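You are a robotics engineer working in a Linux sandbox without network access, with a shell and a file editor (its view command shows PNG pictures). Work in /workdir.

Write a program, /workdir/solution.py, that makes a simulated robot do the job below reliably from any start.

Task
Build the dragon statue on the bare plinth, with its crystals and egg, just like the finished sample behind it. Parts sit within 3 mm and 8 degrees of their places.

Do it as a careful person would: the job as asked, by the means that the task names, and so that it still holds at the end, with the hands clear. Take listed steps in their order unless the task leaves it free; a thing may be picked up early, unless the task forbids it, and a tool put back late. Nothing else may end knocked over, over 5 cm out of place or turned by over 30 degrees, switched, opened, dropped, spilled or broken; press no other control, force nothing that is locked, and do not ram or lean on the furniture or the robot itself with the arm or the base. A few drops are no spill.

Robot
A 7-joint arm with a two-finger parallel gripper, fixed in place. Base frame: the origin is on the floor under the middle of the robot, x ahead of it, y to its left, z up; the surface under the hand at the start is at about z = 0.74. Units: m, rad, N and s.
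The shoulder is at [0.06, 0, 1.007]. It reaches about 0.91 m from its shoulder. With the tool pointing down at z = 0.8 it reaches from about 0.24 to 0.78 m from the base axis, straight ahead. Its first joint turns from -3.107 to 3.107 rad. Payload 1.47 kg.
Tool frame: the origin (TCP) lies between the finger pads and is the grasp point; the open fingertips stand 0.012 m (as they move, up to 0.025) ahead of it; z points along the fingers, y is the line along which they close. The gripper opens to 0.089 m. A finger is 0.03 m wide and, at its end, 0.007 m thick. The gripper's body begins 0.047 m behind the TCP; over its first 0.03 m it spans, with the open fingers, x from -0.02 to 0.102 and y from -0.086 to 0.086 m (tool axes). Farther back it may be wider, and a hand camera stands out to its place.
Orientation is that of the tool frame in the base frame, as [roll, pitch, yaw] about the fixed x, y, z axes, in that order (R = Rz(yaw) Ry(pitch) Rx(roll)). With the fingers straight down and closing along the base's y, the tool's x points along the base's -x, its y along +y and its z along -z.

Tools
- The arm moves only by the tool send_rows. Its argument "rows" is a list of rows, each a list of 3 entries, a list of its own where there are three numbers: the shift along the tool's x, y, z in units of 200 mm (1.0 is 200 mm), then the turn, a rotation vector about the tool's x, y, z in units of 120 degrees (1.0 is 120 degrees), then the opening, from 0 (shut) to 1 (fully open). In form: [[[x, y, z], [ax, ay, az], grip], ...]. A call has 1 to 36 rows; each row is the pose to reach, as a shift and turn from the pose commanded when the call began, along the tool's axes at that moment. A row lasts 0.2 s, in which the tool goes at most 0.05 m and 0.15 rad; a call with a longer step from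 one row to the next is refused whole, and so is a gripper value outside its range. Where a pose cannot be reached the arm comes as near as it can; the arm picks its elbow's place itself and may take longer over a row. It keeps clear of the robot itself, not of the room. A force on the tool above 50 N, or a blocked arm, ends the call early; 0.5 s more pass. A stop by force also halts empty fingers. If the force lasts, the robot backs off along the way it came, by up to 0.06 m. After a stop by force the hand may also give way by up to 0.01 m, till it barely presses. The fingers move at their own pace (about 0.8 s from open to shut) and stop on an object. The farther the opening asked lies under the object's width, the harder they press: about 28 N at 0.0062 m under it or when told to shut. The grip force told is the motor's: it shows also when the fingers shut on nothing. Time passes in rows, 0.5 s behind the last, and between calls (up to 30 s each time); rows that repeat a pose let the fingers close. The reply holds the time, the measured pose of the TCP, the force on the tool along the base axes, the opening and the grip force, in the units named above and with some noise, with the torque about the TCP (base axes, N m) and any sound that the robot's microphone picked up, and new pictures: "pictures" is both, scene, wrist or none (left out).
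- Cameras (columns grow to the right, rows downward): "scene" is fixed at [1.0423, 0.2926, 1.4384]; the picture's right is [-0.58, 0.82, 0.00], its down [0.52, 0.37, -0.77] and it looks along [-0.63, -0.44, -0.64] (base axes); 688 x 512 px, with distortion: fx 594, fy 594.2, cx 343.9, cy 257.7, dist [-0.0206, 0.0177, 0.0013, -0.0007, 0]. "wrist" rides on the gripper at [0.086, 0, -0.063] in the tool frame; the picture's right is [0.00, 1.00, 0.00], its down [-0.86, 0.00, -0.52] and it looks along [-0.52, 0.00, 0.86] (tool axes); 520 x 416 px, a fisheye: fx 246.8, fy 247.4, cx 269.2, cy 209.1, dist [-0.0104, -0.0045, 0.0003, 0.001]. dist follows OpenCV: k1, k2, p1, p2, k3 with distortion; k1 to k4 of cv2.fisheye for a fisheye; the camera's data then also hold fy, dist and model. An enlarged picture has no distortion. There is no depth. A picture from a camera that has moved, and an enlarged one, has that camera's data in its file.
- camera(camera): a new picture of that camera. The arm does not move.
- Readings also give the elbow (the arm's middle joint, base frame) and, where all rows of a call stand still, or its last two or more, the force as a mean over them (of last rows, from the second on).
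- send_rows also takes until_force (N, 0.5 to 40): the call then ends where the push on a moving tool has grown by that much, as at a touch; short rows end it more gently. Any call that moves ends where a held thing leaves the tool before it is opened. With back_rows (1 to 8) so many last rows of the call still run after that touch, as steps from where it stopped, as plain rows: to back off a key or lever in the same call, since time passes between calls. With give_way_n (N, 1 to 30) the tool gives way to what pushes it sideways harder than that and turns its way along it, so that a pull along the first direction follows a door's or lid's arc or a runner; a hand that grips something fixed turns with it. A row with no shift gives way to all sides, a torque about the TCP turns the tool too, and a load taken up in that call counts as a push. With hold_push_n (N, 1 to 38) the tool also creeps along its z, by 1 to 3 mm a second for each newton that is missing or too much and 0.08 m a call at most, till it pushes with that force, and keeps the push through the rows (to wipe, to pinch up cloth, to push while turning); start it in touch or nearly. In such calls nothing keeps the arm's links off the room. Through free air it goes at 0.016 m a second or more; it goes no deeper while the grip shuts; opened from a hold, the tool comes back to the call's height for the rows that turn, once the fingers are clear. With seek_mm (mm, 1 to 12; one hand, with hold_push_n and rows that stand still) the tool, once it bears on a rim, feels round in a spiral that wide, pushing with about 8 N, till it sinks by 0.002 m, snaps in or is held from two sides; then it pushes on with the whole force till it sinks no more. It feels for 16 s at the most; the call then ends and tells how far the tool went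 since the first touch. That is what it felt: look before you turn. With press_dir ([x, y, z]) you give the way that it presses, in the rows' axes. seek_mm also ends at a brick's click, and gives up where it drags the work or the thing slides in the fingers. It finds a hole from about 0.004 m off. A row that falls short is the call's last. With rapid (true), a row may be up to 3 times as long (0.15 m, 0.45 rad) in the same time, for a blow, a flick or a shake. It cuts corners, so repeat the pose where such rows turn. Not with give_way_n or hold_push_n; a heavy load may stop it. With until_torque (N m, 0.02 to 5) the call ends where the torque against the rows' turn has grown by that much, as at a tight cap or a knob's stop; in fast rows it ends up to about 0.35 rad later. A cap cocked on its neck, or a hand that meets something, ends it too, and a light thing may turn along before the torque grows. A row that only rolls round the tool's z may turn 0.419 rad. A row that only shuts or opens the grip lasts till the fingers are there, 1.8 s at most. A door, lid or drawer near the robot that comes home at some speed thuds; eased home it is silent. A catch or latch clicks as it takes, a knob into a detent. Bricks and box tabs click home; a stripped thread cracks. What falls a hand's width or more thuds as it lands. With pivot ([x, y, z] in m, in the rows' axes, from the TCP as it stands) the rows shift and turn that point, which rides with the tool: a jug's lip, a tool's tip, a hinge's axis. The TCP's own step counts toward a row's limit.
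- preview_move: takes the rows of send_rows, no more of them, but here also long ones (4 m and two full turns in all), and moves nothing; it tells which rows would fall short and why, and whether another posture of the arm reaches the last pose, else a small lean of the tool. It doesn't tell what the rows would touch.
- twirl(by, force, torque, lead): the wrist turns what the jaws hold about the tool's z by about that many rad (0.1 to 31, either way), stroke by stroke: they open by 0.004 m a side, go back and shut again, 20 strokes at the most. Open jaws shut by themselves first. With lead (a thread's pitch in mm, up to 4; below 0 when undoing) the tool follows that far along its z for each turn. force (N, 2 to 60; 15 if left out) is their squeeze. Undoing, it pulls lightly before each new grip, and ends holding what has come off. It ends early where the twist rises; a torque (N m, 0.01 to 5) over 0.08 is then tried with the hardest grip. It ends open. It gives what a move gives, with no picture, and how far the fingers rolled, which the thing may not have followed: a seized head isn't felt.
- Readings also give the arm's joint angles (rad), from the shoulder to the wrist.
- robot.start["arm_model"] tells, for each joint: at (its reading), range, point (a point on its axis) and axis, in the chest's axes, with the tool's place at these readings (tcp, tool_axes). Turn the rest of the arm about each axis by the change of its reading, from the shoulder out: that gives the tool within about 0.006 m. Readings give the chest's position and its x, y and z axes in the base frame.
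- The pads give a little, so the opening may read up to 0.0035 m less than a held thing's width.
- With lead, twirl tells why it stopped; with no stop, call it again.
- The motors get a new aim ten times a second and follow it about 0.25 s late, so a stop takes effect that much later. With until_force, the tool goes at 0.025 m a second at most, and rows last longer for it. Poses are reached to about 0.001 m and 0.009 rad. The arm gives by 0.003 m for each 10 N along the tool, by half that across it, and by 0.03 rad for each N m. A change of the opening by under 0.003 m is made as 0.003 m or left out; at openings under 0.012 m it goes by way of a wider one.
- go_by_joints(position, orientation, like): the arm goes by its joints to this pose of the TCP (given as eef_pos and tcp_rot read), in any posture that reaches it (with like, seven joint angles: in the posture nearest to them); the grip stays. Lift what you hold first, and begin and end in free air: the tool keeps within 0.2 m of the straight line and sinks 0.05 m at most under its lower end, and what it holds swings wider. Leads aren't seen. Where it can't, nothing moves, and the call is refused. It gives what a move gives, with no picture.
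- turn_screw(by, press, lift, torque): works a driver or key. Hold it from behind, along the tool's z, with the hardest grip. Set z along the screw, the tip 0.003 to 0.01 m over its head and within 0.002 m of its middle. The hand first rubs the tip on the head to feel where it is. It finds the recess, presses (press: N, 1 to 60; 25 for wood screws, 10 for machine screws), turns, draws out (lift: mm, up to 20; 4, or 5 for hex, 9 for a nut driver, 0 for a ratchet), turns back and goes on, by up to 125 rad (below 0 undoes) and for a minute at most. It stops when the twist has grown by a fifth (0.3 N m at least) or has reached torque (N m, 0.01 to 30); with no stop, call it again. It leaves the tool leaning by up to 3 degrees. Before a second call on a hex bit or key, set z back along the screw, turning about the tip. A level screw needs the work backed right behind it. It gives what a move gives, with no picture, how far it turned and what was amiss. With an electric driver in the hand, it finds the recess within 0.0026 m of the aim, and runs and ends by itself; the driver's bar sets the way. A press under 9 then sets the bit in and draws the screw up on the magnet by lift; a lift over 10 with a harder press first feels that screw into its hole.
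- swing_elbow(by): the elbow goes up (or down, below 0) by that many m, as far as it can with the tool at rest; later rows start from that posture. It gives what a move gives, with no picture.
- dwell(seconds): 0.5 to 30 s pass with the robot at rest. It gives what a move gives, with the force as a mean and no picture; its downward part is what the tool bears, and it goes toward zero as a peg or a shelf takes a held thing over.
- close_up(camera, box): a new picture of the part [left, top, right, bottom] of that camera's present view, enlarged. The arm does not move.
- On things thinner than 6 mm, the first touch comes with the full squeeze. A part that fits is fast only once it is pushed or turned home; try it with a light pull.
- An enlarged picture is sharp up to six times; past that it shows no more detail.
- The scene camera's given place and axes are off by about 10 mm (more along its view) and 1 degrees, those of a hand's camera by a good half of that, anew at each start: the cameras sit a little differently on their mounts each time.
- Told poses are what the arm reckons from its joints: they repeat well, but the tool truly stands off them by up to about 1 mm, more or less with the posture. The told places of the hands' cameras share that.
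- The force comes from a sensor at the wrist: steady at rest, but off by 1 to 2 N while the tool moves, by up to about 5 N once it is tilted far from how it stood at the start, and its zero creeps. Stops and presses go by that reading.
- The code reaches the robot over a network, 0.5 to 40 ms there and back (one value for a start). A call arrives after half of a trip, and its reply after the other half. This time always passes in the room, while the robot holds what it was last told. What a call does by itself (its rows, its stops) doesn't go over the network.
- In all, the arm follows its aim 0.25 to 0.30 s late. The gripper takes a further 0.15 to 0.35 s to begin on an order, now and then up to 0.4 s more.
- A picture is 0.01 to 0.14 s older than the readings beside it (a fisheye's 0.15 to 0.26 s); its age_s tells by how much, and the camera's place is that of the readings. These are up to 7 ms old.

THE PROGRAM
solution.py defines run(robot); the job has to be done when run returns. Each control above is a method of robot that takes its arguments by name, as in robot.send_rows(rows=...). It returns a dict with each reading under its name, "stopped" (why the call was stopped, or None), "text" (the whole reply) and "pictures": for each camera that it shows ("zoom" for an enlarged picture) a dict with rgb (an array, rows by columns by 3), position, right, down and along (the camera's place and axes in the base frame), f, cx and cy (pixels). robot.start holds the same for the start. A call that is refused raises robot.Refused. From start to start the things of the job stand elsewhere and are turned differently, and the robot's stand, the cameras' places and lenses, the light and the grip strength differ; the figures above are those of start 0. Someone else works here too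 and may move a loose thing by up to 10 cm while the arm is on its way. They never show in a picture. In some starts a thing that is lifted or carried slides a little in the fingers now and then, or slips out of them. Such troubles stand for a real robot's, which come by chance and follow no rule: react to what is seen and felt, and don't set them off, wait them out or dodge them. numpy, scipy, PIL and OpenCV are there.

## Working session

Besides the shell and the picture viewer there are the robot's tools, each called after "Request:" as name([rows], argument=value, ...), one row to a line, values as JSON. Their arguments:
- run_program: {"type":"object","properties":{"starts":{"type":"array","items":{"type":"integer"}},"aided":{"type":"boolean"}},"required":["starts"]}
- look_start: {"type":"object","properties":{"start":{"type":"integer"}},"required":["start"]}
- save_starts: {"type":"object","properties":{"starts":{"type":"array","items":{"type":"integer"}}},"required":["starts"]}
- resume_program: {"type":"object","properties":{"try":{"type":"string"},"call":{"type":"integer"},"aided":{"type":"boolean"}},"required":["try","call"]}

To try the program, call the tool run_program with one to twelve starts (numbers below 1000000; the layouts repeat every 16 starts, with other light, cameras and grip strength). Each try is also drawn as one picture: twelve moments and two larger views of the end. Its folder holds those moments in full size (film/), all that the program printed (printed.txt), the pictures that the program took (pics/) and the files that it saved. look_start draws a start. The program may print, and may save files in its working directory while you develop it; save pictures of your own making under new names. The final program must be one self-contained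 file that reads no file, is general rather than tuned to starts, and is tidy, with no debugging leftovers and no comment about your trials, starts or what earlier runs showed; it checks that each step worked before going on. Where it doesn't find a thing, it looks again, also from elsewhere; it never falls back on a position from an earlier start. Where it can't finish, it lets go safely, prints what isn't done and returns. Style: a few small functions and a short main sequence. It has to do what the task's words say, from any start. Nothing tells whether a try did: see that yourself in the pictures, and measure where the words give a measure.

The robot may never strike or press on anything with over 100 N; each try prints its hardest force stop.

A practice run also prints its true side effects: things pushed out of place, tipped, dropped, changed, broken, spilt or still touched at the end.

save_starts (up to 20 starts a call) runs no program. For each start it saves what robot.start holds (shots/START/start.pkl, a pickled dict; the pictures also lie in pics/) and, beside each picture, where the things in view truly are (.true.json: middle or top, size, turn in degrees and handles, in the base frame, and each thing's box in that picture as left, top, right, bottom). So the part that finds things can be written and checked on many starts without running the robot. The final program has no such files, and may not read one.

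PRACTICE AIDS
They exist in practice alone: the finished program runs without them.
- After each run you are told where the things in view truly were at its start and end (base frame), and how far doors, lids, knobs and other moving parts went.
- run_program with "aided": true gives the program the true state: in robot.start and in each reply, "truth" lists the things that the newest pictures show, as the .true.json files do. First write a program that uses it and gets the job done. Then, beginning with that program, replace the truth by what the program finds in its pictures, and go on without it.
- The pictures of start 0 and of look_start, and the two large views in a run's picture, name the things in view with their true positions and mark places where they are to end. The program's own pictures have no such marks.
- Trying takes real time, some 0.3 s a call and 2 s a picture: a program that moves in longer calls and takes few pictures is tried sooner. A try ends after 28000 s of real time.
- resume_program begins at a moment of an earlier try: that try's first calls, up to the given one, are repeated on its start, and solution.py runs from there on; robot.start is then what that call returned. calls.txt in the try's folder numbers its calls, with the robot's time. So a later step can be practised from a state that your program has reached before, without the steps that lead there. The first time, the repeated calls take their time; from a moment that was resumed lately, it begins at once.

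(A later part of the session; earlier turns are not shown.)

```bash
cd /workdir && cat src/f_arm.py src/g_find.py
```

```text
# ---------------------------------------------------------------- the arm

CAMERA_AT = np.array([0.086, 0, -0.063])
SHORT = "the arm fell short"


def glide(start, goal, step, turn_step):
    """Poses from start to goal, turning the way round that the last joint can take."""
    spin = bearing(goal) - bearing(start) - roll_of(goal) + roll_of(start)
    shift, lean = goal[:3, 3] - start[:3, 3], lean_of(goal) - lean_of(start)
    count = int(np.ceil(max(norm(shift) / step, np.hypot(spin, norm(lean)) / turn_step, 1)))
    return [within_reach(pose(start[:3, 3] + k * shift, lean_of(start) + k * lean) @ hand((0, 0, 0), yaw_of(start) + k * spin))
            for k in np.arange(1, count + 1) / count]


class Arm:
    """Moves the robot by poses in the base frame; `aim` is the pose last commanded."""

    def __init__(self, robot):
        self.robot, self.width = robot, MAX_OPENING
        self.note(robot.start)
        self.aim = self.tcp
        self.hand_camera, self.room_camera = Camera(self, "wrist"), Camera(self, "scene")

    def note(self, reply):
        self.tcp = pose(reply["eef_pos"], Rotation.from_euler("xyz", reply["tcp_rot"]).as_rotvec())
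        self.time, self.force, self.opening, self.joints = reply["t"], np.array(reply["ft_force"]), reply["opening"], reply["joint angles"]
        return reply["stopped"]

    def send(self, path, **options):
        steps = [inv(self.aim) @ T for T in path]
        rows = [[(T[:3, 3] / 0.2).tolist(), (turn_of(T) / (120 * DEG)).tolist(), self.width / MAX_OPENING] for T in steps]
        reply = self.robot.send_rows(rows=rows, **options)
        stop = self.note(reply) or (SHORT if "out of reach" in reply["text"] else None)
        way, self.aim = unit(path[-1][:3, 3] - self.aim[:3, 3]), path[-1]
        if stop and "on the row's line" in stop:
            self.aim = shifted(self.aim, way * (way @ (self.tcp - self.aim)[:3, 3]))
        if stop and (apart(self.aim, self.tcp)[0] > 4 * MM or "on the row's line" not in stop):
            self.rest()
            self.aim = self.tcp
        return stop

    def follow(self, path, **options):
        """Goes through the poses; returns why it stopped on the way, if it did."""
        for k in range(0, len(path), 36):
            if stop := self.send(path[k:k + 36], **options):
                return stop
        return None

    def move(self, goal, step=0.035, **options):
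        return self.follow(glide(self.aim, goal, step, 0.1), **options)

    def jump(self, goal):
        goal = within_reach(goal)
        like = [bearing(goal), 0.2, 0.0, 1.7, 0.0, 1.24, np.clip(roll_of(goal), -3, 3)]
        try:
            stop = self.note(self.robot.go_by_joints(position=goal[:3, 3].tolist(), like=np.array(like).tolist(),
                                                     orientation=Rotation.from_matrix(goal[:3, :3]).as_euler("xyz").tolist()))
        except self.robot.Refused:
            return SHORT
        self.aim = self.tcp if stop else goal
        return stop

    def travel(self, goal, scene, load=None):
        """Goes up, across and down to the goal: low by rows where that works, else high by the joints."""
        ceiling = scene.points[:, 2].max() + 0.13 + (0 if load is None else norm(load, axis=1).max())
        twisted = abs(self.joints[2]) > 0.9 or abs(self.joints[6] - roll_of(self.aim)) > 1.2
        steep = max(norm(lean_of(self.aim)), norm(lean_of(goal))) > 32 * DEG and apart(self.aim, goal)[1] > 15 * DEG
        stop = SHORT if load is None and (twisted or steep) else self.follow(self.low_way(goal, scene, load, ceiling))
        return self.high_way(goal, ceiling) if stop == SHORT else stop

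    def high_way(self, goal, ceiling):
        """Goes by the joints to above the goal, or else to an easy pose near there, and on by rows."""
        top = at_height(goal, max(ceiling, goal[2, 3]))
        stop = self.move(at_height(self.aim, max(ceiling, self.aim[2, 3])))
        stop = self.jump(top) if stop in (None, SHORT) else stop
        if stop == SHORT:
            self.jump(upright(SHOULDER * [1, 1, 0], bearing(goal)) @ hand((0.45, 0, top[2, 3]), -roll_of(goal)))
            stop = self.move(top)
        return self.move(goal) if stop in (None, SHORT) else stop

    def low_way(self, goal, scene, load, ceiling):
        """The poses on the lowest way to the goal that clears the scene."""
        steps = (0.04, 0.12) if load is None else (0.03, 0.08)
        for level in np.r_[np.arange(min(self.aim[2, 3], goal[2, 3]), ceiling, 0.015), ceiling]:
            start, end = (at_height(T, max(level, T[2, 3])) for T in (self.aim, goal))
            across = glide(start, end, *steps)
            if all(scene.clearance(T, max(self.width, self.opening), load) > 0.018 for T in across[:-1]):
                break
        return glide(self.aim, start, *steps) + across + glide(end, goal, *steps)

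    def trim(self, goal):
        """Takes out the little by which the tool has come to rest beside the goal."""
        self.rest()
        self.move(shifted(self.aim, (goal - self.tcp)[:3, 3]))
        self.rest()

    def grip(self, width):
        self.width = float(np.clip(width, 0, MAX_OPENING))
        self.send([self.aim])

    def rest(self):
        self.note(self.robot.dwell(seconds=0.5))


class Camera:
    """One of the two cameras; `mount` corrects its told place and `gains` its colour cast."""

    def __init__(self, arm, name):
        self.arm, self.name, self.mount, self.gains = arm, name, np.eye(4), np.ones(3)
        self.first = Picture(arm.robot.start["pictures"][name], arm.tcp, arm.opening, self.mount)

    @property
    def place(self):
        return (self.arm.tcp @ inv(self.first.tcp) if self.name == "wrist" else np.eye(4)) @ self.first.told @ self.mount

    def photograph(self, centre=None, radius=None):
        """A picture with the arm at rest: the whole view, or enlarged round a ball."""
        self.arm.rest()
        box, lens, robot = None, self.first.lens, self.arm.robot
        if centre is not None:
            u = pixels(lens, apply(inv(self.place), centre) + radius * GLOBE)
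            box = np.clip([u.min(0), u.max(0)], 0, lens["rgb"].shape[1::-1]).astype(int)
        if box is None or np.ptp(box, axis=0).min() < 30 or np.ptp(box, axis=0).max() > 330:
            data = robot.camera(camera=self.name)["pictures"][self.name]
        else:
            data = robot.close_up(camera=self.name, box=box.ravel().tolist())["pictures"]["zoom"]
        return Picture(data, self.arm.tcp, self.arm.opening, self.mount, self.gains)


def aimed(target, distance, yaw, tilt, pitch):
    """The pose of the tool in which the hand camera sees the target `pitch` off the fingers' direction."""
    turned = hand((0, 0, 0), yaw, tilt)
    return shifted(turned, target - apply(turned, CAMERA_AT + distance * np.array([-np.sin(pitch), 0, np.cos(pitch)])))


def viewpoints(target, scene, distance, count, worth=lambda T: 1):
    """Poses of the tool from which the hand camera sees the target from well-spread directions."""
    options = []
    for yaw in np.arange(0, 360, 30) * DEG:
        for tilt, pitch in np.radians([(0, 25), (15, 15), (-12, 33), (-25, 33), (28, 10)]):
            for extra in (0, 0.04, 0.08):
                T = aimed(target, distance + extra, yaw, tilt, pitch)
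                if spare_reach(T) > 0 and abs(roll_of(T)) < MAX_ROLL and scene.clearance(T, MAX_OPENING) > 0.025:
                    options.append((T, unit(target - apply(T, CAMERA_AT))))
                    break
    if len(options) <= count:
        return [T for T, _ in options]
    poses, sights = map(np.array, zip(*options))
    values, spread, chosen = np.array([worth(T) for T in poses]), 1 + sights[:, 2] / 2, []
    for _ in range(count):
        chosen.append(np.argmax(values * spread))
        spread = norm(sights[:, None] - sights[chosen], axis=2).min(1)
    return list(poses[chosen])


def tour(arm, scene, poses, centre=None, radius=None):
    """Takes a picture from each of the poses, the nearest first."""
    pictures, arm.width = [], MAX_OPENING
    while poses:
        T = poses.pop(np.argmin([abs(roll_of(T) - roll_of(arm.aim)) + 3 * apart(T, arm.aim)[0] for T in poses]))
        if not arm.travel(T, scene):
            pictures.append(arm.hand_camera.photograph(centre, radius))
    return pictures


# ---------------------------------------------------------------- finding the plinth and the parts

TABLE, STATUE_HEIGHT = 0.74, 0.21
SURE, CERTAIN = 0.55, 0.75
TINTS, UNSEEN = {"red": 0.32, "blue": 0.27, "green": 0.2, "gold": 0.3}, 255
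SKY = Scene(TABLE + STATUE_HEIGHT, {}, {}, np.array([[0.5, 0, TABLE + STATUE_HEIGHT]]))


def seek_plinth(arm, centre, span, yaws, filled=()):
    """Looks for the plinth within `span` of a point and calibrates the hand camera on it; returns its pose, or None."""
    for picture in tour(arm, SKY, [aimed(centre, 0.4, np.arctan2(centre[1], centre[0]), 15 * DEG, 15 * DEG)]):
        _, guess = match_plinth(picture, centre, span, yaws, 3 * MM)
        if len(pictures := tour(arm, SKY, viewpoints(guess[:3, 3], SKY, 0.3, 6), guess[:3, 3], 0.135)) < 3:
            break
        yaws = [yaw for yaw in yaws if abs(np.sin(yaw - heading(guess))) < 0.1]
        _, guess = max((match_plinth(view, guess[:3, 3], 0.03, yaws, 1.5 * MM) for view in pictures), key=lambda match: match[0])
        plinth, mount, share = calibrate(pictures, guess, filled)
        if share > SURE:
            camera = arm.hand_camera
            camera.mount, camera.gains = mount, camera.gains * colour_gains(pictures, plinth)
            return plinth
    return None


def find_plinth(arm):
    """Looks over the table till the bare plinth is found."""
    for x, y in [(0.58, -0.1), (0.56, 0.2), (0.5, -0.4), (0.42, 0.0)]:
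        plinth = seek_plinth(arm, np.array([x, y, TABLE + (BOARD_SIZE[2] + PLINTH_SIZE[2]) * MM]), 0.24, np.arange(0, 360, 5) * DEG)
        if plinth is not None:
            return plinth
    raise Trouble("the bare plinth was not found")


def follow_plinth(arm, scene):
    """The scene with the plinth measured anew, in case it has moved, and with what sits on it."""
    filled = [name for name, part in KIT.items() if scene.seated(part)]
    plinth = seek_plinth(arm, scene.plinth[:3, 3], 0.12, heading(scene.plinth) + np.arange(-45, 46, 5) * DEG, filled)
    if plinth is None:
        return scene
    moved = {name: plinth @ inv(scene.plinth) @ scene.poses[name] for name in filled}
    return replace(scene, poses={**scene.poses, **moved}).with_block("plinth", plinth, PLINTH_SIZE)


def colour_map(picture, scene):
    """For each pixel the number of its colour in TINTS, counted from 1; 0 for none, UNSEEN for what is known already."""
    labels = np.max([number * (tint(picture.rgb, colour) > TINTS[colour]) for number, colour in enumerate(TINTS, 1)], axis=0).astype(np.uint8)
    return np.where(known(picture, scene), UNSEEN, cv2.dilate(labels, np.ones((2, 2))))


def carve(pictures, scene, low, high, pitch):
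    """The lumps of new things in a box of space, as (colour, points): places that show one colour from nearly all sides."""
    maps = [colour_map(picture, scene) for picture in pictures]
    heights = np.arange(low[2], high[2], pitch)
    floor = lattice(low, [*high[:2], low[2]], pitch)[:, :, 0]
    volume = np.zeros((len(heights), *floor.shape[:2]), np.uint8)
    for layer, z in zip(volume, heights - low[2]):
        votes = np.array([cv2.remap(labels, picture.project(floor + z * UP), None, cv2.INTER_NEAREST, borderValue=UNSEEN)
                          for picture, labels in zip(pictures, maps)])
        hits = np.array([(votes == number).sum(0) for number in range(1, len(TINTS) + 1)])
        likely = hits.max(0) >= np.maximum(3, (votes == 0).sum(0))
        against = (votes[:, likely] == 0) & ~np.array([hidden(picture, floor[likely] + z * UP, scene) for picture in pictures])
        layer[likely] = (1 + hits[:, likely].argmax(0)) * (hits[:, likely].max(0) > 3 * against.sum(0))
    lumps = []
    for number, colour in enumerate(TINTS, 1):
        labels, count = ndimage.label(ndimage.binary_dilation(volume == number))
        lumps += [(colour, np.argwhere((labels == k) & (volume == number))[:, [1, 2, 0]] * pitch + low) for k in range(1, count + 1)]
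    return [(colour, points) for colour, points in lumps if len(points) * pitch ** 3 > 1500 * MM ** 3]


def misfit(part, T, lump):
    """How badly the part at T covers the lump."""
    own = apply(T, part.inside)
    return cKDTree(lump).query(DICE.choice(own, 200))[0].mean() + cKDTree(own).query(DICE.choice(lump, 200))[0].mean()


def quarter_turns(T, count=4):
    return [T @ upright((0, 0, 0), k * 90 * DEG) for k in range(count)]


def stand_on(scene, part, lump):
    """The poses in which the part can stand where the lump is, square to the plinth."""
    middle = upright(lump.mean(0), heading(scene.plinth))
    return [at_height(T @ pose(-part.centre_of_mass), scene.stand_top) for T in quarter_turns(middle, 4 // part.symmetry)]


def survey(arm, plinth):
    """The scene with each part on its stand; what stands off the board is clutter, and a fence keeps the hand from what lies beyond."""
    board = plinth @ pose(np.array([*BOARD_MIDDLE, -PLINTH_SIZE[2]]) * MM)
    scene = Scene(board[2, 3] - BOARD_SIZE[2] * MM, {}, {}, np.zeros((0, 3)))
    scene = scene.with_block("board", board, BOARD_SIZE).with_block("plinth", plinth, PLINTH_SIZE)
    pictures, lumps, around = [], [], []
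    for x, y, count in [(-0.22, 0.02, 5), (0.22, 0.02, 5), (0.12, -0.22, 2)]:
        pictures += tour(arm, SKY, viewpoints(apply(plinth, [x, y, 0]), SKY, 0.3, count))
    box = apply(plinth, [[-0.42, -0.38, -0.024], [0.42, 0.22, 0.18]])
    for colour, lump in carve(pictures, scene, box.min(0), box.max(0), 4 * MM):
        (lumps if scene.over_board(lump.mean(0)) else around).append((colour, lump))
    parts = list(KIT.values())
    costs = np.array([[min(misfit(part, T, lump) for T in stand_on(scene, part, lump)) + (colour != part.colour) for colour, lump in lumps]
                      for part in parts])
    for i, k in zip(*linear_sum_assignment(costs)):
        if costs[i, k] < 1:
            T = best_fit(parts[i], stand_on(scene, parts[i], lumps[k][1]), pictures, scene, slack=(20, 20, 1, 0, 0, 0), reaches=(6, 4, 3)).pose
            scene = scene.with_part(parts[i].name, T).with_stand(parts[i], T)
    fence = lattice((-0.55, -0.3, -0.04), (0.55, 0.3, 0.16), (1.1, 0.025, 0.025)).reshape(-1, 3)
    return scene.with_clutter(apply(plinth, fence), *(lump[::3] for _, lump in around))


def refine_plinth(arm, scene):
    """The scene with the bare plinth measured from near by, which also calibrates the hand camera better."""
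    centre = scene.plinth[:3, 3]
    plinth, mount, share = calibrate(tour(arm, scene, viewpoints(centre, scene, 0.19, 8), centre, 0.125), scene.plinth)
    if share < SURE:
        return follow_plinth(arm, scene)
    arm.hand_camera.mount = mount
    return scene.with_block("plinth", plinth, PLINTH_SIZE)


def calibrate_room_camera(arm, scene):
    """Corrects the room camera's told place and its colours on the bare plinth."""
    camera, centre = arm.room_camera, scene.plinth[:3, 3]
    arm.travel(hand(centre + 0.1 * unit((centre - camera.place[:3, 3]) * [1, 1, 0]) + 0.3 * UP, 0), scene)
    for radius in (0.2, 0.135):
        picture = camera.photograph(centre, radius)
        seen, mount, share = calibrate([picture], match_plinth(picture, centre, 0.08, [heading(scene.plinth)], 1.5 * MM)[1])
        if share > SURE:
            camera.mount = inv(picture.told) @ scene.plinth @ inv(seen) @ picture.told @ mount
            camera.gains = camera.gains * colour_gains([picture], seen)


def in_view(points, eye, others):
    """The share of the points that show against no part."""
    centre = points.mean(0)
    sketch = Sketch(eye, centre, norm(points - centre, axis=1).max(), 60)
    sketch.draw_parts(others.poses)
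    return 1 - sketch.covered(points).mean()


def look_at(arm, others, points, count, radius=0):
    """Close pictures of the thing that these points lie on, which is at least so large."""
    scene, centre = others.with_clutter(points), (points.min(0) + points.max(0)) / 2
    radius = norm(points - centre, axis=1).max(initial=radius)
    poses = viewpoints(centre, scene, 0.15 + radius, count, lambda T: 0.1 + in_view(points[::5], apply(T, CAMERA_AT), others))
    return tour(arm, scene, poses, centre, radius + 0.012)


def locate(arm, others, part, guess):
    """Measures the part's pose; unless it was put in its place, each way that its peg can sit is tried."""
    pictures = look_at(arm, others, apply(guess, part.surface), 3)
    ways = 1 if others.with_part(part.name, guess).seated(part) else 4 // part.symmetry
    return best_fit(part, quarter_turns(guess, ways), pictures, others, slack=(20, 20, 20, 15, 15, 5))


def identify(arm, others, part, lump):
    """Measures the pose of a part that lies anyhow where the lump is; looks twice if that is doubtful."""
    best = Fit(pose(lump.mean(0)))
    for _ in range(2):
        if len(pictures := look_at(arm, others, lump, 6, part.radius)) > 2:
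            result = wide_fit(part, swarm(part, lump.mean(0), pictures, others), pictures, others)
            best = max(best, result, key=lambda result: result.share)
        if not 0.4 < best.share < CERTAIN:
            break
        lump = apply(best.pose, part.surface)
    return best


def search(arm, others, part, near):
    """Looks for a lost part near a point, then on and around the board. What stands upright off the board is the sample's."""
    spots = apply(others.plinth, lattice((-0.33, -0.2, 0), (0.33, 0.06, 0), (0.22, 0.26, 1)).reshape(-1, 3))
    for centre in [np.r_[near[:2], spots[0, 2]], *spots[np.argsort(norm(spots - near, axis=1))]]:
        if len(pictures := tour(arm, SKY, viewpoints(centre, SKY, 0.26, 6))) < 3:
            continue
        lumps = carve(pictures, others, np.r_[centre[:2] - 0.18, others.floor + 2 * MM], centre + 0.18, 4 * MM)
        lumps = [lump for colour, lump in lumps if colour == part.colour and abs(apply(inv(others.plinth), lump.mean(0))[0]) < 0.38]
        for lump in sorted(lumps, key=len, reverse=True)[:3]:
            result = identify(arm, others, part, lump)
            if result.share > SURE and (tilt_of(result.pose) > 8 * DEG or others.over_board(result.pose[:3, 3])):
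                return result.pose
    return None


def squared(scene, part, T):
    """The pose, set upright and square to the plinth if the part stands nearly so."""
    askew = wrap(4 * (heading(T) - heading(scene.plinth))) / 4
    if tilt_of(T) > 4 * DEG or (abs(askew) > 8 * DEG and part.symmetry == 1):
        return T
    return upright(apply(T, part.centre_of_mass), heading(T) - askew) @ pose(-part.centre_of_mass)


def find(arm, scene, part):
    """The scene with the part's pose measured anew, or without the part if it is nowhere to be found."""
    others, last = scene.without(part.name), scene.poses.get(part.name)
    result = Fit(arm.tcp) if last is None else locate(arm, others, part, last)
    T = result.pose if result.share > SURE else search(arm, others, part, result.pose[:3, 3])
    if T is None:
        return others
    if tilt_of(T) < 4 * DEG and abs(T[2, 3] - scene.stand_top) < 2.5 * MM:
        others = others.with_block(part.name, at_height(squared(scene, part, T), scene.stand_top))
    elif tilt_of(T) > 25 * DEG and (gap := others.ground_gap(apply(T, part.solid))) < 2 * MM:
        T = shifted(T, -gap * UP)
    return others.with_part(part.name, T)
```

```bash
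cd /workdir && cat src/bb_scene.py src/c_pic.py
```

```text
# ---------------------------------------------------------------- the hand and what is in its way

SHOULDER = np.array([0.06, 0.0, 1.007])
REACH, WRIST_BEHIND, WRIST_ASIDE = 0.637, 0.247, 0.076
MAX_OPENING, MAX_ROLL, MAX_LEAN = 0.089, 2.7, 64 * DEG
CELL, MAP = 3 * MM, 400


def hand(at, yaw, tilt=0.0):
    """A pose of the tool, pointing down but for a tilt about the line along which it closes."""
    return upright(at, yaw) @ pose(turn=(0, -tilt, 0)) @ pose(turn=(np.pi, 0, 0))


def lean_of(T):
    """The turn that takes straight down to the tool's direction."""
    return unit(np.cross(-UP, T[:3, 2])) * np.arccos(np.clip(-T[2, 2], -1, 1))


def yaw_of(T):
    """The tool's heading with its lean taken out."""
    x, y = (T[..., k, 0] * (1 - T[..., 2, 2]) + T[..., k, 2] * T[..., 2, 0] for k in (0, 1))
    return np.arctan2(y, x)


def bearing(T):
    return np.arctan2(T[..., 1, 3], T[..., 0, 3] - SHOULDER[0])


def roll_of(T):
    """About the angle of the arm's last joint."""
    return wrap(bearing(T) - yaw_of(T))


def wrist_of(T):
    along = T[..., :3, 2]
    behind = T[..., :3, 3] - WRIST_BEHIND * along
    return behind + WRIST_ASIDE * unit(np.cross(np.cross(along, SHOULDER - behind), along))


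def spare_reach(T):
    return REACH - norm(wrist_of(T) - SHOULDER, axis=-1)


def outward(T):
    """The axis about which a tool at T turns to point away from the shoulder."""
    return np.array([np.sin(bearing(T)), -np.cos(bearing(T)), 0])


def within_reach(T):
    """The pose, leaned outward if the arm is too short for it."""
    T, step = T.copy(), pose(turn=0.005 * outward(T))
    for _ in range(200):
        if spare_reach(T) >= 0:
            break
        T[:3, :3] = step[:3, :3] @ T[:3, :3]
    return T


def fingertip(opening):
    """How far the fingertips stand ahead of the TCP: they swing on links, and so draw back as they open."""
    return np.sqrt((55 * MM) ** 2 - (opening / 2 - 8.6 * MM) ** 2) - 30 * MM


def gripper_boxes(opening):
    """The hand as boxes (lower and upper corner) in the tool frame; those on the side of +y come first."""
    w, tip = opening / 2 / MM, fingertip(opening) / MM
    half = np.array([[-15, w, tip - 10, 15, w + 9, tip], [-15, w, -15, 15, w + 16, tip - 10], [-16, w, -22, 16, w + 20, -15],
                     [-18, w, -32, 18, w + 28, -22], [-19, 12, -62, 19, min(w + 54, 88), -32], [-20, 0, -75, 20, 54, -47],
                     [-40, 0, -200, 40, 54, -65], [66, -24, -100, 104, 24, -47], [20, 0, -120, 70, 24, -65],
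                     [-66, 0, -135, 0, 26, -80]]).reshape(-1, 2, 3) * MM
    return np.vstack([half, np.sort(half * [1, -1, 1], axis=1)])


def box_corners(boxes):
    return boxes[:, np.array(list(np.ndindex(2, 2, 2))), [0, 1, 2]].reshape(-1, 3)


@cache
def hand_points(opening):
    """Points about 12 mm apart on the outside of the hand."""
    boxes = gripper_boxes(opening)
    points = np.vstack([lattice(low, high, (high - low) / np.ceil((high - low) / 0.012)).reshape(-1, 3) for low, high in boxes])
    inside = (points > boxes[:, :1] + [MM, -MM, -MM]) & (points < boxes[:, 1:] - MM)
    return points[~inside.all(2).any(0)].astype(np.float32)


def box_gap(points, boxes):
    """The least distance between points and boxes, below 0 inside, up to 3 cm."""
    points, (low, high) = points.T.copy(), boxes.transpose(1, 0, 2)[..., None]
    points = points.compress(((points > low.min(0) - 0.03) & (points < high.max(0) + 0.03)).all(0), axis=1)
    gaps = np.maximum(low - points, points - high)
    return (norm(np.maximum(gaps, 0), axis=1) + np.minimum(gaps.max(1), 0)).min(initial=0.03)


def hand_clearance(T, opening, points):
    local = apply(inv(T), points)
    local[:, 1] = abs(local[:, 1])
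    return box_gap(local, gripper_boxes(opening)[:10])


def block_under(T, size):
    return T, np.array([[[-0.5, -0.5, -1], [0.5, 0.5, 0]]]) * size * MM


def block_top(T, box):
    return apply(T, lattice(box[0, 0] * [1, 1, 0], box[0, 1], 2 * MM)[:, :, 0])


def block_rim(T, box):
    top = block_top(T, box)
    return np.vstack([top[0], top[-1], top[:, 0], top[:, -1]])


@dataclass(frozen=True)
class Scene:
    """The floor's height, the parts' poses by name, the blocks as (pose, box) by name, and points on other things."""
    floor: float
    poses: dict
    blocks: dict
    clutter: np.ndarray

    @property
    def plinth(self):
        return self.blocks["plinth"][0]

    @property
    def board_top(self):
        return self.floor + BOARD_SIZE[2] * MM

    @property
    def stand_top(self):
        return self.board_top + STAND_SIZE[2] * MM

    def over_board(self, point):
        board, box = self.blocks["board"]
        return (abs(apply(inv(board), point)) < box[0, 1])[:2].all()

    def home(self, part):
        """The pose in which the part belongs."""
        return (self.plinth if part.parent == "plinth" else self.home(KIT[part.parent])) @ pose(np.array(part.socket) * MM)

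    def seated(self, part):
        """Whether the part sits in its place, as far as it was seen."""
        if part.name not in self.poses:
            return False
        off = inv(self.home(part)) @ self.poses[part.name]
        angle = tilt_of(off) if part.symmetry == 4 else norm(turn_of(off))
        return -5 * MM < off[2, 3] < 2.5 * MM and norm(off[:2, 3]) < 4.5 * MM and angle < 10 * DEG

    def without(self, name):
        return replace(self, poses={other: T for other, T in self.poses.items() if other != name})

    def with_part(self, name, T):
        return replace(self, poses={**self.poses, name: T})

    def with_block(self, name, T, size=STAND_SIZE):
        return replace(self, blocks={**self.blocks, name: block_under(T, size)})

    def with_stand(self, part, T):
        """The scene with the stand of a part that stands at T, and the post on which a wing leans."""
        scene, post = self.with_block(part.name, T), T @ upright((0, 0, 0), part.grip_yaw) @ pose(np.array(WING_POST) * MM)
        return scene.with_block("post of the " + part.name, post, POST_SIZE) if "wing" in part.name else scene

    def with_clutter(self, *clouds):
        return replace(self, clutter=np.vstack([self.clutter, *clouds]))

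    @cached_property
    def things(self):
        return np.vstack([self.clutter, *(apply(T, KIT[name].surface) for name, T in self.poses.items())])

    @cached_property
    def points(self):
        return np.vstack([self.things, *(block_rim(*block) for block in self.blocks.values())])

    @cached_property
    def tree(self):
        return cKDTree(self.points)

    @cached_property
    def relief(self):
        """How high things stand, as a map with its middle at the base and cells of CELL."""
        tops = np.vstack([self.things, *(block_top(*block).reshape(-1, 3) for block in self.blocks.values())])
        heights = np.full((2 * MAP, 2 * MAP), self.floor, np.float32)
        np.maximum.at(heights, tuple(np.clip(tops[:, 1::-1] / CELL + MAP, 0, 2 * MAP - 1).round().astype(int).T), tops[:, 2])
        return heights

    def headroom(self, poses, points, spread=0):
        """For each of many poses, how high each of the points stands over the relief, widened by so many cells."""
        x, y, z = ((poses[:, k, :3] @ points.T + poses[:, k, 3:]).astype(np.float32) for k in range(3))
        relief = cv2.dilate(self.relief, np.ones((2 * spread + 1,) * 2)) if spread else self.relief
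        return z - cv2.remap(relief, x / CELL + MAP, y / CELL + MAP, cv2.INTER_NEAREST)

    def open_to(self, tools, openings):
        """Roughly, for many poses at once, whether the hand can come down to them."""
        clear, steps = np.zeros(len(tools), bool), np.round(openings / (4 * MM))
        for step in np.unique(steps):
            clear[steps == step] = self.headroom(tools[steps == step].astype(np.float32), hand_points(step * 4 * MM)).min(1) > 0
        return clear

    def ground_gap(self, points):
        """How near the points come to the floor and to the blocks, up to 3 cm."""
        return min([points[:, 2].min() - self.floor, *(box_gap(apply(inv(T), points), box) for T, box in self.blocks.values())])

    def gap(self, points):
        return min(self.ground_gap(points), self.tree.query(points, distance_upper_bound=0.03)[0].min())

    def clearance(self, T, opening, load=None):
        """How near the hand and the wrist come to anything, and the points that the hand carries, up to 3 cm."""
        return min(self.ground_gap(apply(T, box_corners(gripper_boxes(opening)))), hand_clearance(T, opening, self.points),
                   self.tree.query(wrist_of(T))[0] - 0.06, np.inf if load is None else self.gap(apply(T, load)))


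# ---------------------------------------------------------------- pictures

DARK = 0.4


class Picture:
    """A picture with the state of the hand; `mount` corrects the camera's told place and `gains` its colour cast."""

    def __init__(self, data, tcp, opening, mount, gains=1):
        self.lens, self.tcp, self.opening, self.mount = data, tcp, opening, mount
        self.rgb = cv2.GaussianBlur((data["rgb"] * gains).astype(np.float32), (0, 0), 0.8)
        axes = np.column_stack([data["right"], data["down"], data["along"]])
        self.told = pose(data["position"], Rotation.from_matrix(axes).as_rotvec())

    @property
    def camera(self):
        return self.told @ self.mount

    @property
    def eye(self):
        return self.camera[:3, 3]

    def project(self, points):
        return pixels(self.lens, apply(inv(self.camera), points)).astype(np.float32)

    def sample(self, points):
        """The colours at a 2-D array of points; NaN outside the picture."""
        return cv2.remap(self.rgb, self.project(points), None, cv2.INTER_LINEAR, borderValue=(np.nan,) * 3)


def pixels(lens, q):
    """Where points given in the camera's axes show in its picture."""
    if lens.get("model") == "fisheye":
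        off = np.maximum(norm(q[..., :2], axis=-1, keepdims=True), 1e-9)
        angle = np.arctan2(off, q[..., 2:])
        flat = q[..., :2] / off * angle * np.polyval([*lens["dist"][::-1], 1], angle ** 2)
    else:
        flat = q[..., :2] / np.maximum(q[..., 2:], 5 * MM)
    return flat * [lens["f"], lens.get("fy", lens["f"])] + [lens["cx"], lens["cy"]]


def tint(rgb, colour):
    """How much the pixels have this colour: about 0 for grey, 0.5 for the colour in full."""
    r, g, b = np.moveaxis(rgb, -1, 0)
    rg, rb, gb = ((more - less) / (more + less + 12) for more, less in ((r, g), (r, b), (g, b)))
    return np.minimum(*{"red": (rg, rb + 0.1), "green": (-rg, gb + 0.25), "blue": (-rb, 0.25 - rg), "gold": (gb, 0.7 - rg)}[colour])


def find_edges(picture, points, across, reach, colour=None):
    """Seeks an edge from each point along `across`: where the colour or the dark ends, or else the sharpest change.

    Returns the points found and which of them are clear."""
    steps = np.linspace(-reach, reach, 33)
    lines = points[:, None] + steps[:, None] * across[:, None]
    along = unit(np.cross(across, points - picture.eye))[:, None]
    rgb = sum(picture.sample(lines + side * MM * along) for side in (-0.5, 0, 0.5)) / 3
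    blur = max(1.5, 0.3 * MM / (steps[1] - steps[0]))

    def slope(values):
        return np.nan_to_num(ndimage.gaussian_filter1d(values, blur, axis=1, order=1, mode="nearest")) * blur * 2.5

    if colour:
        rise = DARK * np.maximum(slope(np.log(rgb.max(2) + 25)), 0) - slope(tint(rgb, colour))
    else:
        rise = norm(slope(rgb), axis=2) / (np.nan_to_num(rgb).mean((1, 2))[:, None] + 20)
    best = np.clip((rise * (1 - 0.4 * (steps / reach) ** 2)).argmax(1), 1, len(steps) - 2)
    before, peak, after = (rise[np.arange(len(best)), best + k] for k in (-1, 0, 1))
    fine = np.clip(0.5 * (before - after) / np.minimum(before - 2 * peak + after, -1e-9), -1, 1)
    return points + (steps[best] + fine * (steps[1] - steps[0]))[:, None] * across, peak > 0.07


def soften(miss, scale):
    """Residuals for least squares in which outliers weigh little."""
    return np.sign(miss) * np.sqrt(np.log1p((miss / scale) ** 2))
```

```bash
cd /workdir && cat src/e_fit.py src/d_plinth.py
```

```text
# ---------------------------------------------------------------- fitting a part's outline to pictures

def hidden(picture, points, scene):
    """Which points show against the hand or lie behind a block."""
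    behind = np.zeros(len(points), bool)
    for (T, boxes), depth in [((picture.tcp, gripper_boxes(picture.opening)), np.inf), *((block, 1) for block in scene.blocks.values())]:
        eye = apply(inv(T), picture.eye)
        hits = (boxes[:, :, None] - eye) / (apply(inv(T), points) - eye + 1e-12)
        enter, leave = hits.min(1).max(2), hits.max(1).min(2)
        behind |= ((0 < enter) & (enter < np.minimum(leave, depth))).any(0)
    return behind


class Sketch:
    """A small flat view from an eye toward a point, in which parts are drawn."""

    def __init__(self, eye, centre, radius, size):
        self.camera = pose(eye, Rotation.align_vectors([unit(centre - eye)], [UP])[0].as_rotvec())
        self.lens = {"f": size / 2 * norm(centre - eye) / radius, "cx": size / 2, "cy": size / 2}
        self.mask = np.zeros((size, size), np.uint8)

    def flat(self, points):
        return pixels(self.lens, apply(inv(self.camera), points)).astype(np.float32)

    def draw(self, points, value=1):
        """Fills the convex hull of the points, and returns its corners in turn."""
        u = self.flat(points)
        ring = cv2.convexHull(u, returnPoints=False)[:, 0]
        cv2.fillConvexPoly(self.mask, (u[ring] * 8).astype(np.int32), value, shift=3)
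        return ring

    def draw_parts(self, poses, value=1):
        for name, T in poses.items():
            part = KIT[name]
            u = self.flat(apply(T, part.corners[::7]))
            if (u.max(0) > 0).all() and (u.min(0) < len(self.mask)).all():
                for piece in part.pieces:
                    self.draw(apply(T, piece), value)

    def covered(self, points):
        u = np.clip(self.flat(points).round().astype(int), 0, len(self.mask) - 1)
        return self.mask[u[:, 1], u[:, 0]] > 0

    def trace(self, pieces, T):
        """Draws the pieces, and returns points all round each of them and the outward directions there."""
        points, tangents, eye = [], [], self.camera[:3, 3]
        for piece in pieces:
            piece = apply(T, piece)
            ring = piece[self.draw(piece)]
            sides = np.roll(ring, -1, axis=0) - ring
            lengths = norm(np.cross(sides, unit(ring - eye)), axis=1)
            ticks = np.arange(0, lengths.sum(), 1.5 * MM)
            k = np.searchsorted(lengths.cumsum(), ticks, side="right")
            points.append(ring[k] + sides[k] * (1 - (lengths.cumsum()[k] - ticks) / lengths[k])[:, None])
            tangents.append(sides[k])
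        return np.vstack(points), unit(np.cross(np.vstack(tangents), np.vstack(points) - eye))


def contours(part, T, picture, scene, margin):
    """The visible edges of the skin, the peg and the sockets, as (points, directions across, colour within)."""
    sketch = Sketch(picture.eye, apply(T, part.middle), 1.5 * part.radius + margin, 600)
    sketch.draw_parts(scene.poses)
    for piece in part.trim:
        sketch.draw(apply(T, piece))
    for pieces, colour in ((part.skin, part.colour), (part.peg, None)):
        points, across = sketch.trace(pieces, T)
        keep = np.isfinite(picture.sample(points[None])[0, :, 0])
        for out in (0.8 * MM, margin):
            keep &= ~sketch.covered(points + out * across)
        for out in (-1 * MM, margin):
            keep &= ~hidden(picture, points + out * across, scene)
        yield points[keep], across[keep], colour
    yield *socket_rims(part, T, picture, scene), None


def socket_rims(part, T, picture, scene):
    """Points on the visible rims of the part's sockets, and the directions across them."""
    points, tangents = np.zeros((2, 0, 3))
    for child in KIT.values():
        if child.parent == part.name and unit(apply(inv(T), picture.eye) - np.array(child.socket) * MM)[2] > 0.3:
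            rim, along = square_edges(*child.socket[:2], *[child.peg_width + 0.3] * 2, 4)
            points, tangents = np.vstack([points, apply(T, rim + child.socket[2] * MM * UP)]), np.vstack([tangents, along @ T[:3, :3].T])
    if not len(points):
        return points, tangents
    sketch = Sketch(picture.eye, apply(T, part.middle), 1.5 * part.radius, 200)
    sketch.draw_parts({name: P for name, P in scene.poses.items() if name != part.parent})
    keep = ~sketch.covered(points) & ~hidden(picture, points, scene) & np.isfinite(picture.sample(points[None])[0, :, 0])
    return points[keep], unit(np.cross(tangents, points - picture.eye))[keep]


@dataclass
class Fit:
    """A pose, and how many points of the outline agree with the pictures and how many don't."""
    pose: np.ndarray
    hits: int = 0
    misses: int = 0

    @property
    def share(self):
        return self.hits / (self.hits + self.misses + 10)

    @property
    def score(self):
        return self.hits - self.misses / 2


def fit(part, guess, pictures, scene, slack=(30, 30, 30, 30, 30, 30), frame=None, reaches=(8, 5, 3, 2, 1.5), held=False):
    """Refines a part's pose. It is likely to be off by `slack` (mm and degrees), along and about the axes of `frame`.

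    A held part's pose is in the tool's frame; a small shift between the camera and the arm is then fitted with it."""
    frame = pose(apply(guess, part.middle)) if frame is None else frame
    scale = np.r_[slack, [2 * held] * 3] * np.repeat([MM, DEG, MM], 3)

    def placed(x):
        return frame @ pose(*np.split(x * scale, 3)[:2]) @ inv(frame) @ guess

    def errors(x):
        return ((apply(placed(x), local) - found) * across).sum(1) + drift @ (x * scale)[6:]

    x = np.zeros(9)
    for reach in np.array(reaches) * MM:
        edges = []
        for picture in pictures:
            base = picture.tcp if held else np.eye(4)
            T = shifted(base @ placed(x), (x * scale)[6:])
            for points, normals, colour in contours(part, T, picture, scene, min(reach, 3 * MM)):
                if len(points):
                    seen, clear = find_edges(picture, points, normals, reach, colour)
                    edges.append((apply(inv(T), points), apply(inv(base), seen), normals @ base[:3, :3], normals, clear))
        if not edges:
            return Fit(guess)
        local, found, across, drift, clear = map(np.concatenate, zip(*edges))
        x = least_squares(lambda x: np.r_[soften(errors(x)[clear], reach / 3), 3 * soften(x, 1)], x, max_nfev=12).x
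    good = clear & (abs(errors(x)) < 0.9 * MM)
    return Fit(placed(x), good.sum(), (~good).sum())


def best_fit(part, guesses, pictures, scene, **options):
    return max((fit(part, T, pictures, scene, **options) for T in guesses), key=lambda result: result.score)


def known(picture, scene):
    """The pixels that show a thing of the scene, or lie outside the lens's circle."""
    mask, u = (picture.rgb.max(2) < 4).astype(np.uint8), picture.project(scene.things).round().astype(int)
    u = u[((u >= 0) & (u < mask.shape[::-1])).all(1)]
    mask[u[:, 1], u[:, 0]] = 1
    return cv2.dilate(mask, np.ones((5, 5))) > 0


def likeness(part, pictures, scene, blur, held=False):
    """A function that tells for many poses how well the part's colour shows inside their outlines and not around them."""
    shades = [np.clip(tint(picture.rgb, part.colour) / 0.4, 0, 1) - 0.4 for picture in pictures]
    shades = [cv2.GaussianBlur(shade * ~known(picture, scene), (0, 0), blur * len(shade)) for picture, shade in zip(pictures, shades)]

    def judge(poses):
        total = 0
        for picture, shade in zip(pictures, shades):
            placed = picture.tcp @ poses if held else poses
            within, around = (apply_each(placed, part.marks + out * MM * part.normals) for out in (-1, 5))
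            rim = np.exp(-((around - within) @ unit(picture.eye - within[0, 0]) / (2 * MM)) ** 2)
            within, around = (cv2.remap(shade, picture.project(points), None, cv2.INTER_LINEAR) for points in (within, around))
            total += within.mean(1) - np.average(around, 1, rim) / 2
        return total

    return judge


def swarm(part, centre, pictures, scene, held=False):
    """Random poses round a point, jostled till they look most like the part; the likeliest come first."""
    poses = pose(DICE.normal(centre, part.radius / 5, (2000, 3)), Rotation.random(2000, DICE).as_rotvec())
    offset = pose(-part.centre_of_mass)
    for stride, rounds, survivors in [(0.3, 25, 600), (0.15, 40, 200), (0.06, 60, 200)]:
        judge = likeness(part, pictures, scene, 0.12 * stride, held)
        scores = judge(poses @ offset)
        for _ in range(rounds):
            shift, turn = DICE.normal(0, stride, (2, len(poses), 3)) * DICE.uniform(0.2, 1, (2, len(poses), 1))
            trials = poses @ pose(0.6 * part.radius * shift, turn)
            better = (marks := judge(trials @ offset)) > scores
            poses[better], scores[better] = trials[better], marks[better]
        poses = poses[np.argsort(-scores)[:survivors]]
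    return poses @ offset


def wide_fit(part, guesses, pictures, scene, **options):
    """The best fit from very many guesses, of which the first that differ are tried."""
    clouds, untried, rough = apply_each(guesses, part.marks[:20]), np.ones(len(guesses), bool), []
    while len(rough) < 24 and untried.any():
        rough.append(fit(part, guesses[untried.argmax()], pictures, scene, reaches=(7, 4), **options))
        untried &= norm(clouds - clouds[untried.argmax()], axis=2).mean(1) > min(7 * MM, part.radius / 6)
    rough.sort(key=lambda result: -result.score)
    return best_fit(part, [result.pose for result in rough[:6]], pictures, scene, reaches=(5, 3, 2, 1.5), **options)


# ---------------------------------------------------------------- the plinth

def square_edges(x, y, length, width, count):
    """Points on the sides of a level rectangle (mm), and their tangents."""
    tangents = np.repeat([[0, 1, 0], [-1, 0, 0], [0, -1, 0], [1, 0, 0]], count, axis=0)
    along = np.tile(np.linspace(-0.3, 0.3, count), 4)[:, None]
    return ((np.cross(tangents, UP) / 2 + tangents * along) * [length, width, 0] + [x, y, 0]) * MM, tangents


def plinth_sockets(filled=()):
    return [(*part.socket[:2], part.peg_width + 0.3) for part in KIT.values() if part.parent == "plinth" and part.name not in filled]


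def match_plinth(picture, centre, span, yaws, pitch):
    """The best match of the bare plinth's top within `span` of `centre`: its score and its pose."""
    def grid(half):
        ticks = np.arange(-round(half / pitch), round(half / pitch) + 1) * pitch
        return np.stack([*np.meshgrid(ticks, ticks), np.zeros((len(ticks),) * 2)], axis=-1)

    def detail(image):
        return image - 0.8 * cv2.GaussianBlur(image, (0, 0), 10 * MM / pitch)

    view = detail(np.log(np.nan_to_num(picture.sample(grid(span + 0.14) + centre).mean(2), nan=60) + 20))
    best = (-1, None)
    for yaw in yaws:
        flat = apply(upright((0, 0, 0), -yaw), grid(0.14))[..., :2] / MM
        top = (abs(flat) < np.array(PLINTH_TOP) / 2).all(2).astype(np.float32)
        for x, y, size in plinth_sockets():
            top[(abs(flat - [x, y]) < size / 2).all(2)] = -0.5
        _, score, _, at = cv2.minMaxLoc(cv2.matchTemplate(view, detail(top), cv2.TM_CCOEFF_NORMED))
        if score > best[0]:
            best = (score, upright(centre + [at[0] * pitch - span, at[1] * pitch - span, 0], yaw))
    return best


def calibrate(pictures, guess, filled=()):
    """Fits the plinth's pose to its edges, and the camera's mount too while it is bare; also tells the share of edges that agree."""
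    edges = [square_edges(0, 0, *PLINTH_TOP, 9)] + [square_edges(x, y, size, size, 3) for x, y, size in plinth_sockets(filled)]
    points, tangents = (np.vstack(group) for group in zip(*edges))
    yaws = heading(guess) + np.arange(-4, 4.1, 1) * DEG
    seen, known = [match_plinth(picture, guess[:3, 3], 0.03, yaws, 1 * MM)[1] for picture in pictures], pictures[0].mount

    def unpack(x):
        return guess @ upright(x[:3], x[3]), known if filled else known @ pose(x[4:7], x[7:])

    def trace(picture, T, reach):
        placed = apply(T, points)
        found, clear = find_edges(picture, placed, unit(np.cross(tangents @ T[:3, :3].T, placed - picture.eye)), reach)
        return apply(inv(picture.camera), found), clear

    def errors(x):
        plinth, mount = unpack(x)
        cameras = [inv(plinth) @ picture.told @ mount for picture in pictures]
        return np.array([(unit(np.cross(tangents, ray @ C[:3, :3].T)) * (C[:3, 3] - points)).sum(1) for C, ray in zip(cameras, rays)])

    x = np.zeros(10)
    for reach in (4 * MM, 2 * MM, 1.2 * MM):
        rays, clear = map(np.array, zip(*[trace(picture, T, reach) for picture, T in zip(pictures, seen)]))
        for scale in (10 * MM, reach / 5):
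            x = least_squares(lambda x: soften(errors(x)[clear], scale), x, x_scale=0.01).x
        plinth, mount = unpack(x)
        seen = [plinth] * len(pictures)
        for picture in pictures:
            picture.mount = mount
    return plinth, mount, (clear & (abs(errors(x)) < 0.6 * MM)).mean()


def colour_gains(pictures, plinth):
    """The gains that make the plinth's top grey."""
    top = apply(plinth, lattice((-0.09, -0.05, 0), (0.09, 0.05, 0), 0.01)[:, :, 0])
    grey = np.nanmedian([picture.sample(top) for picture in pictures], axis=(0, 1, 2))
    return grey.mean() / grey
```

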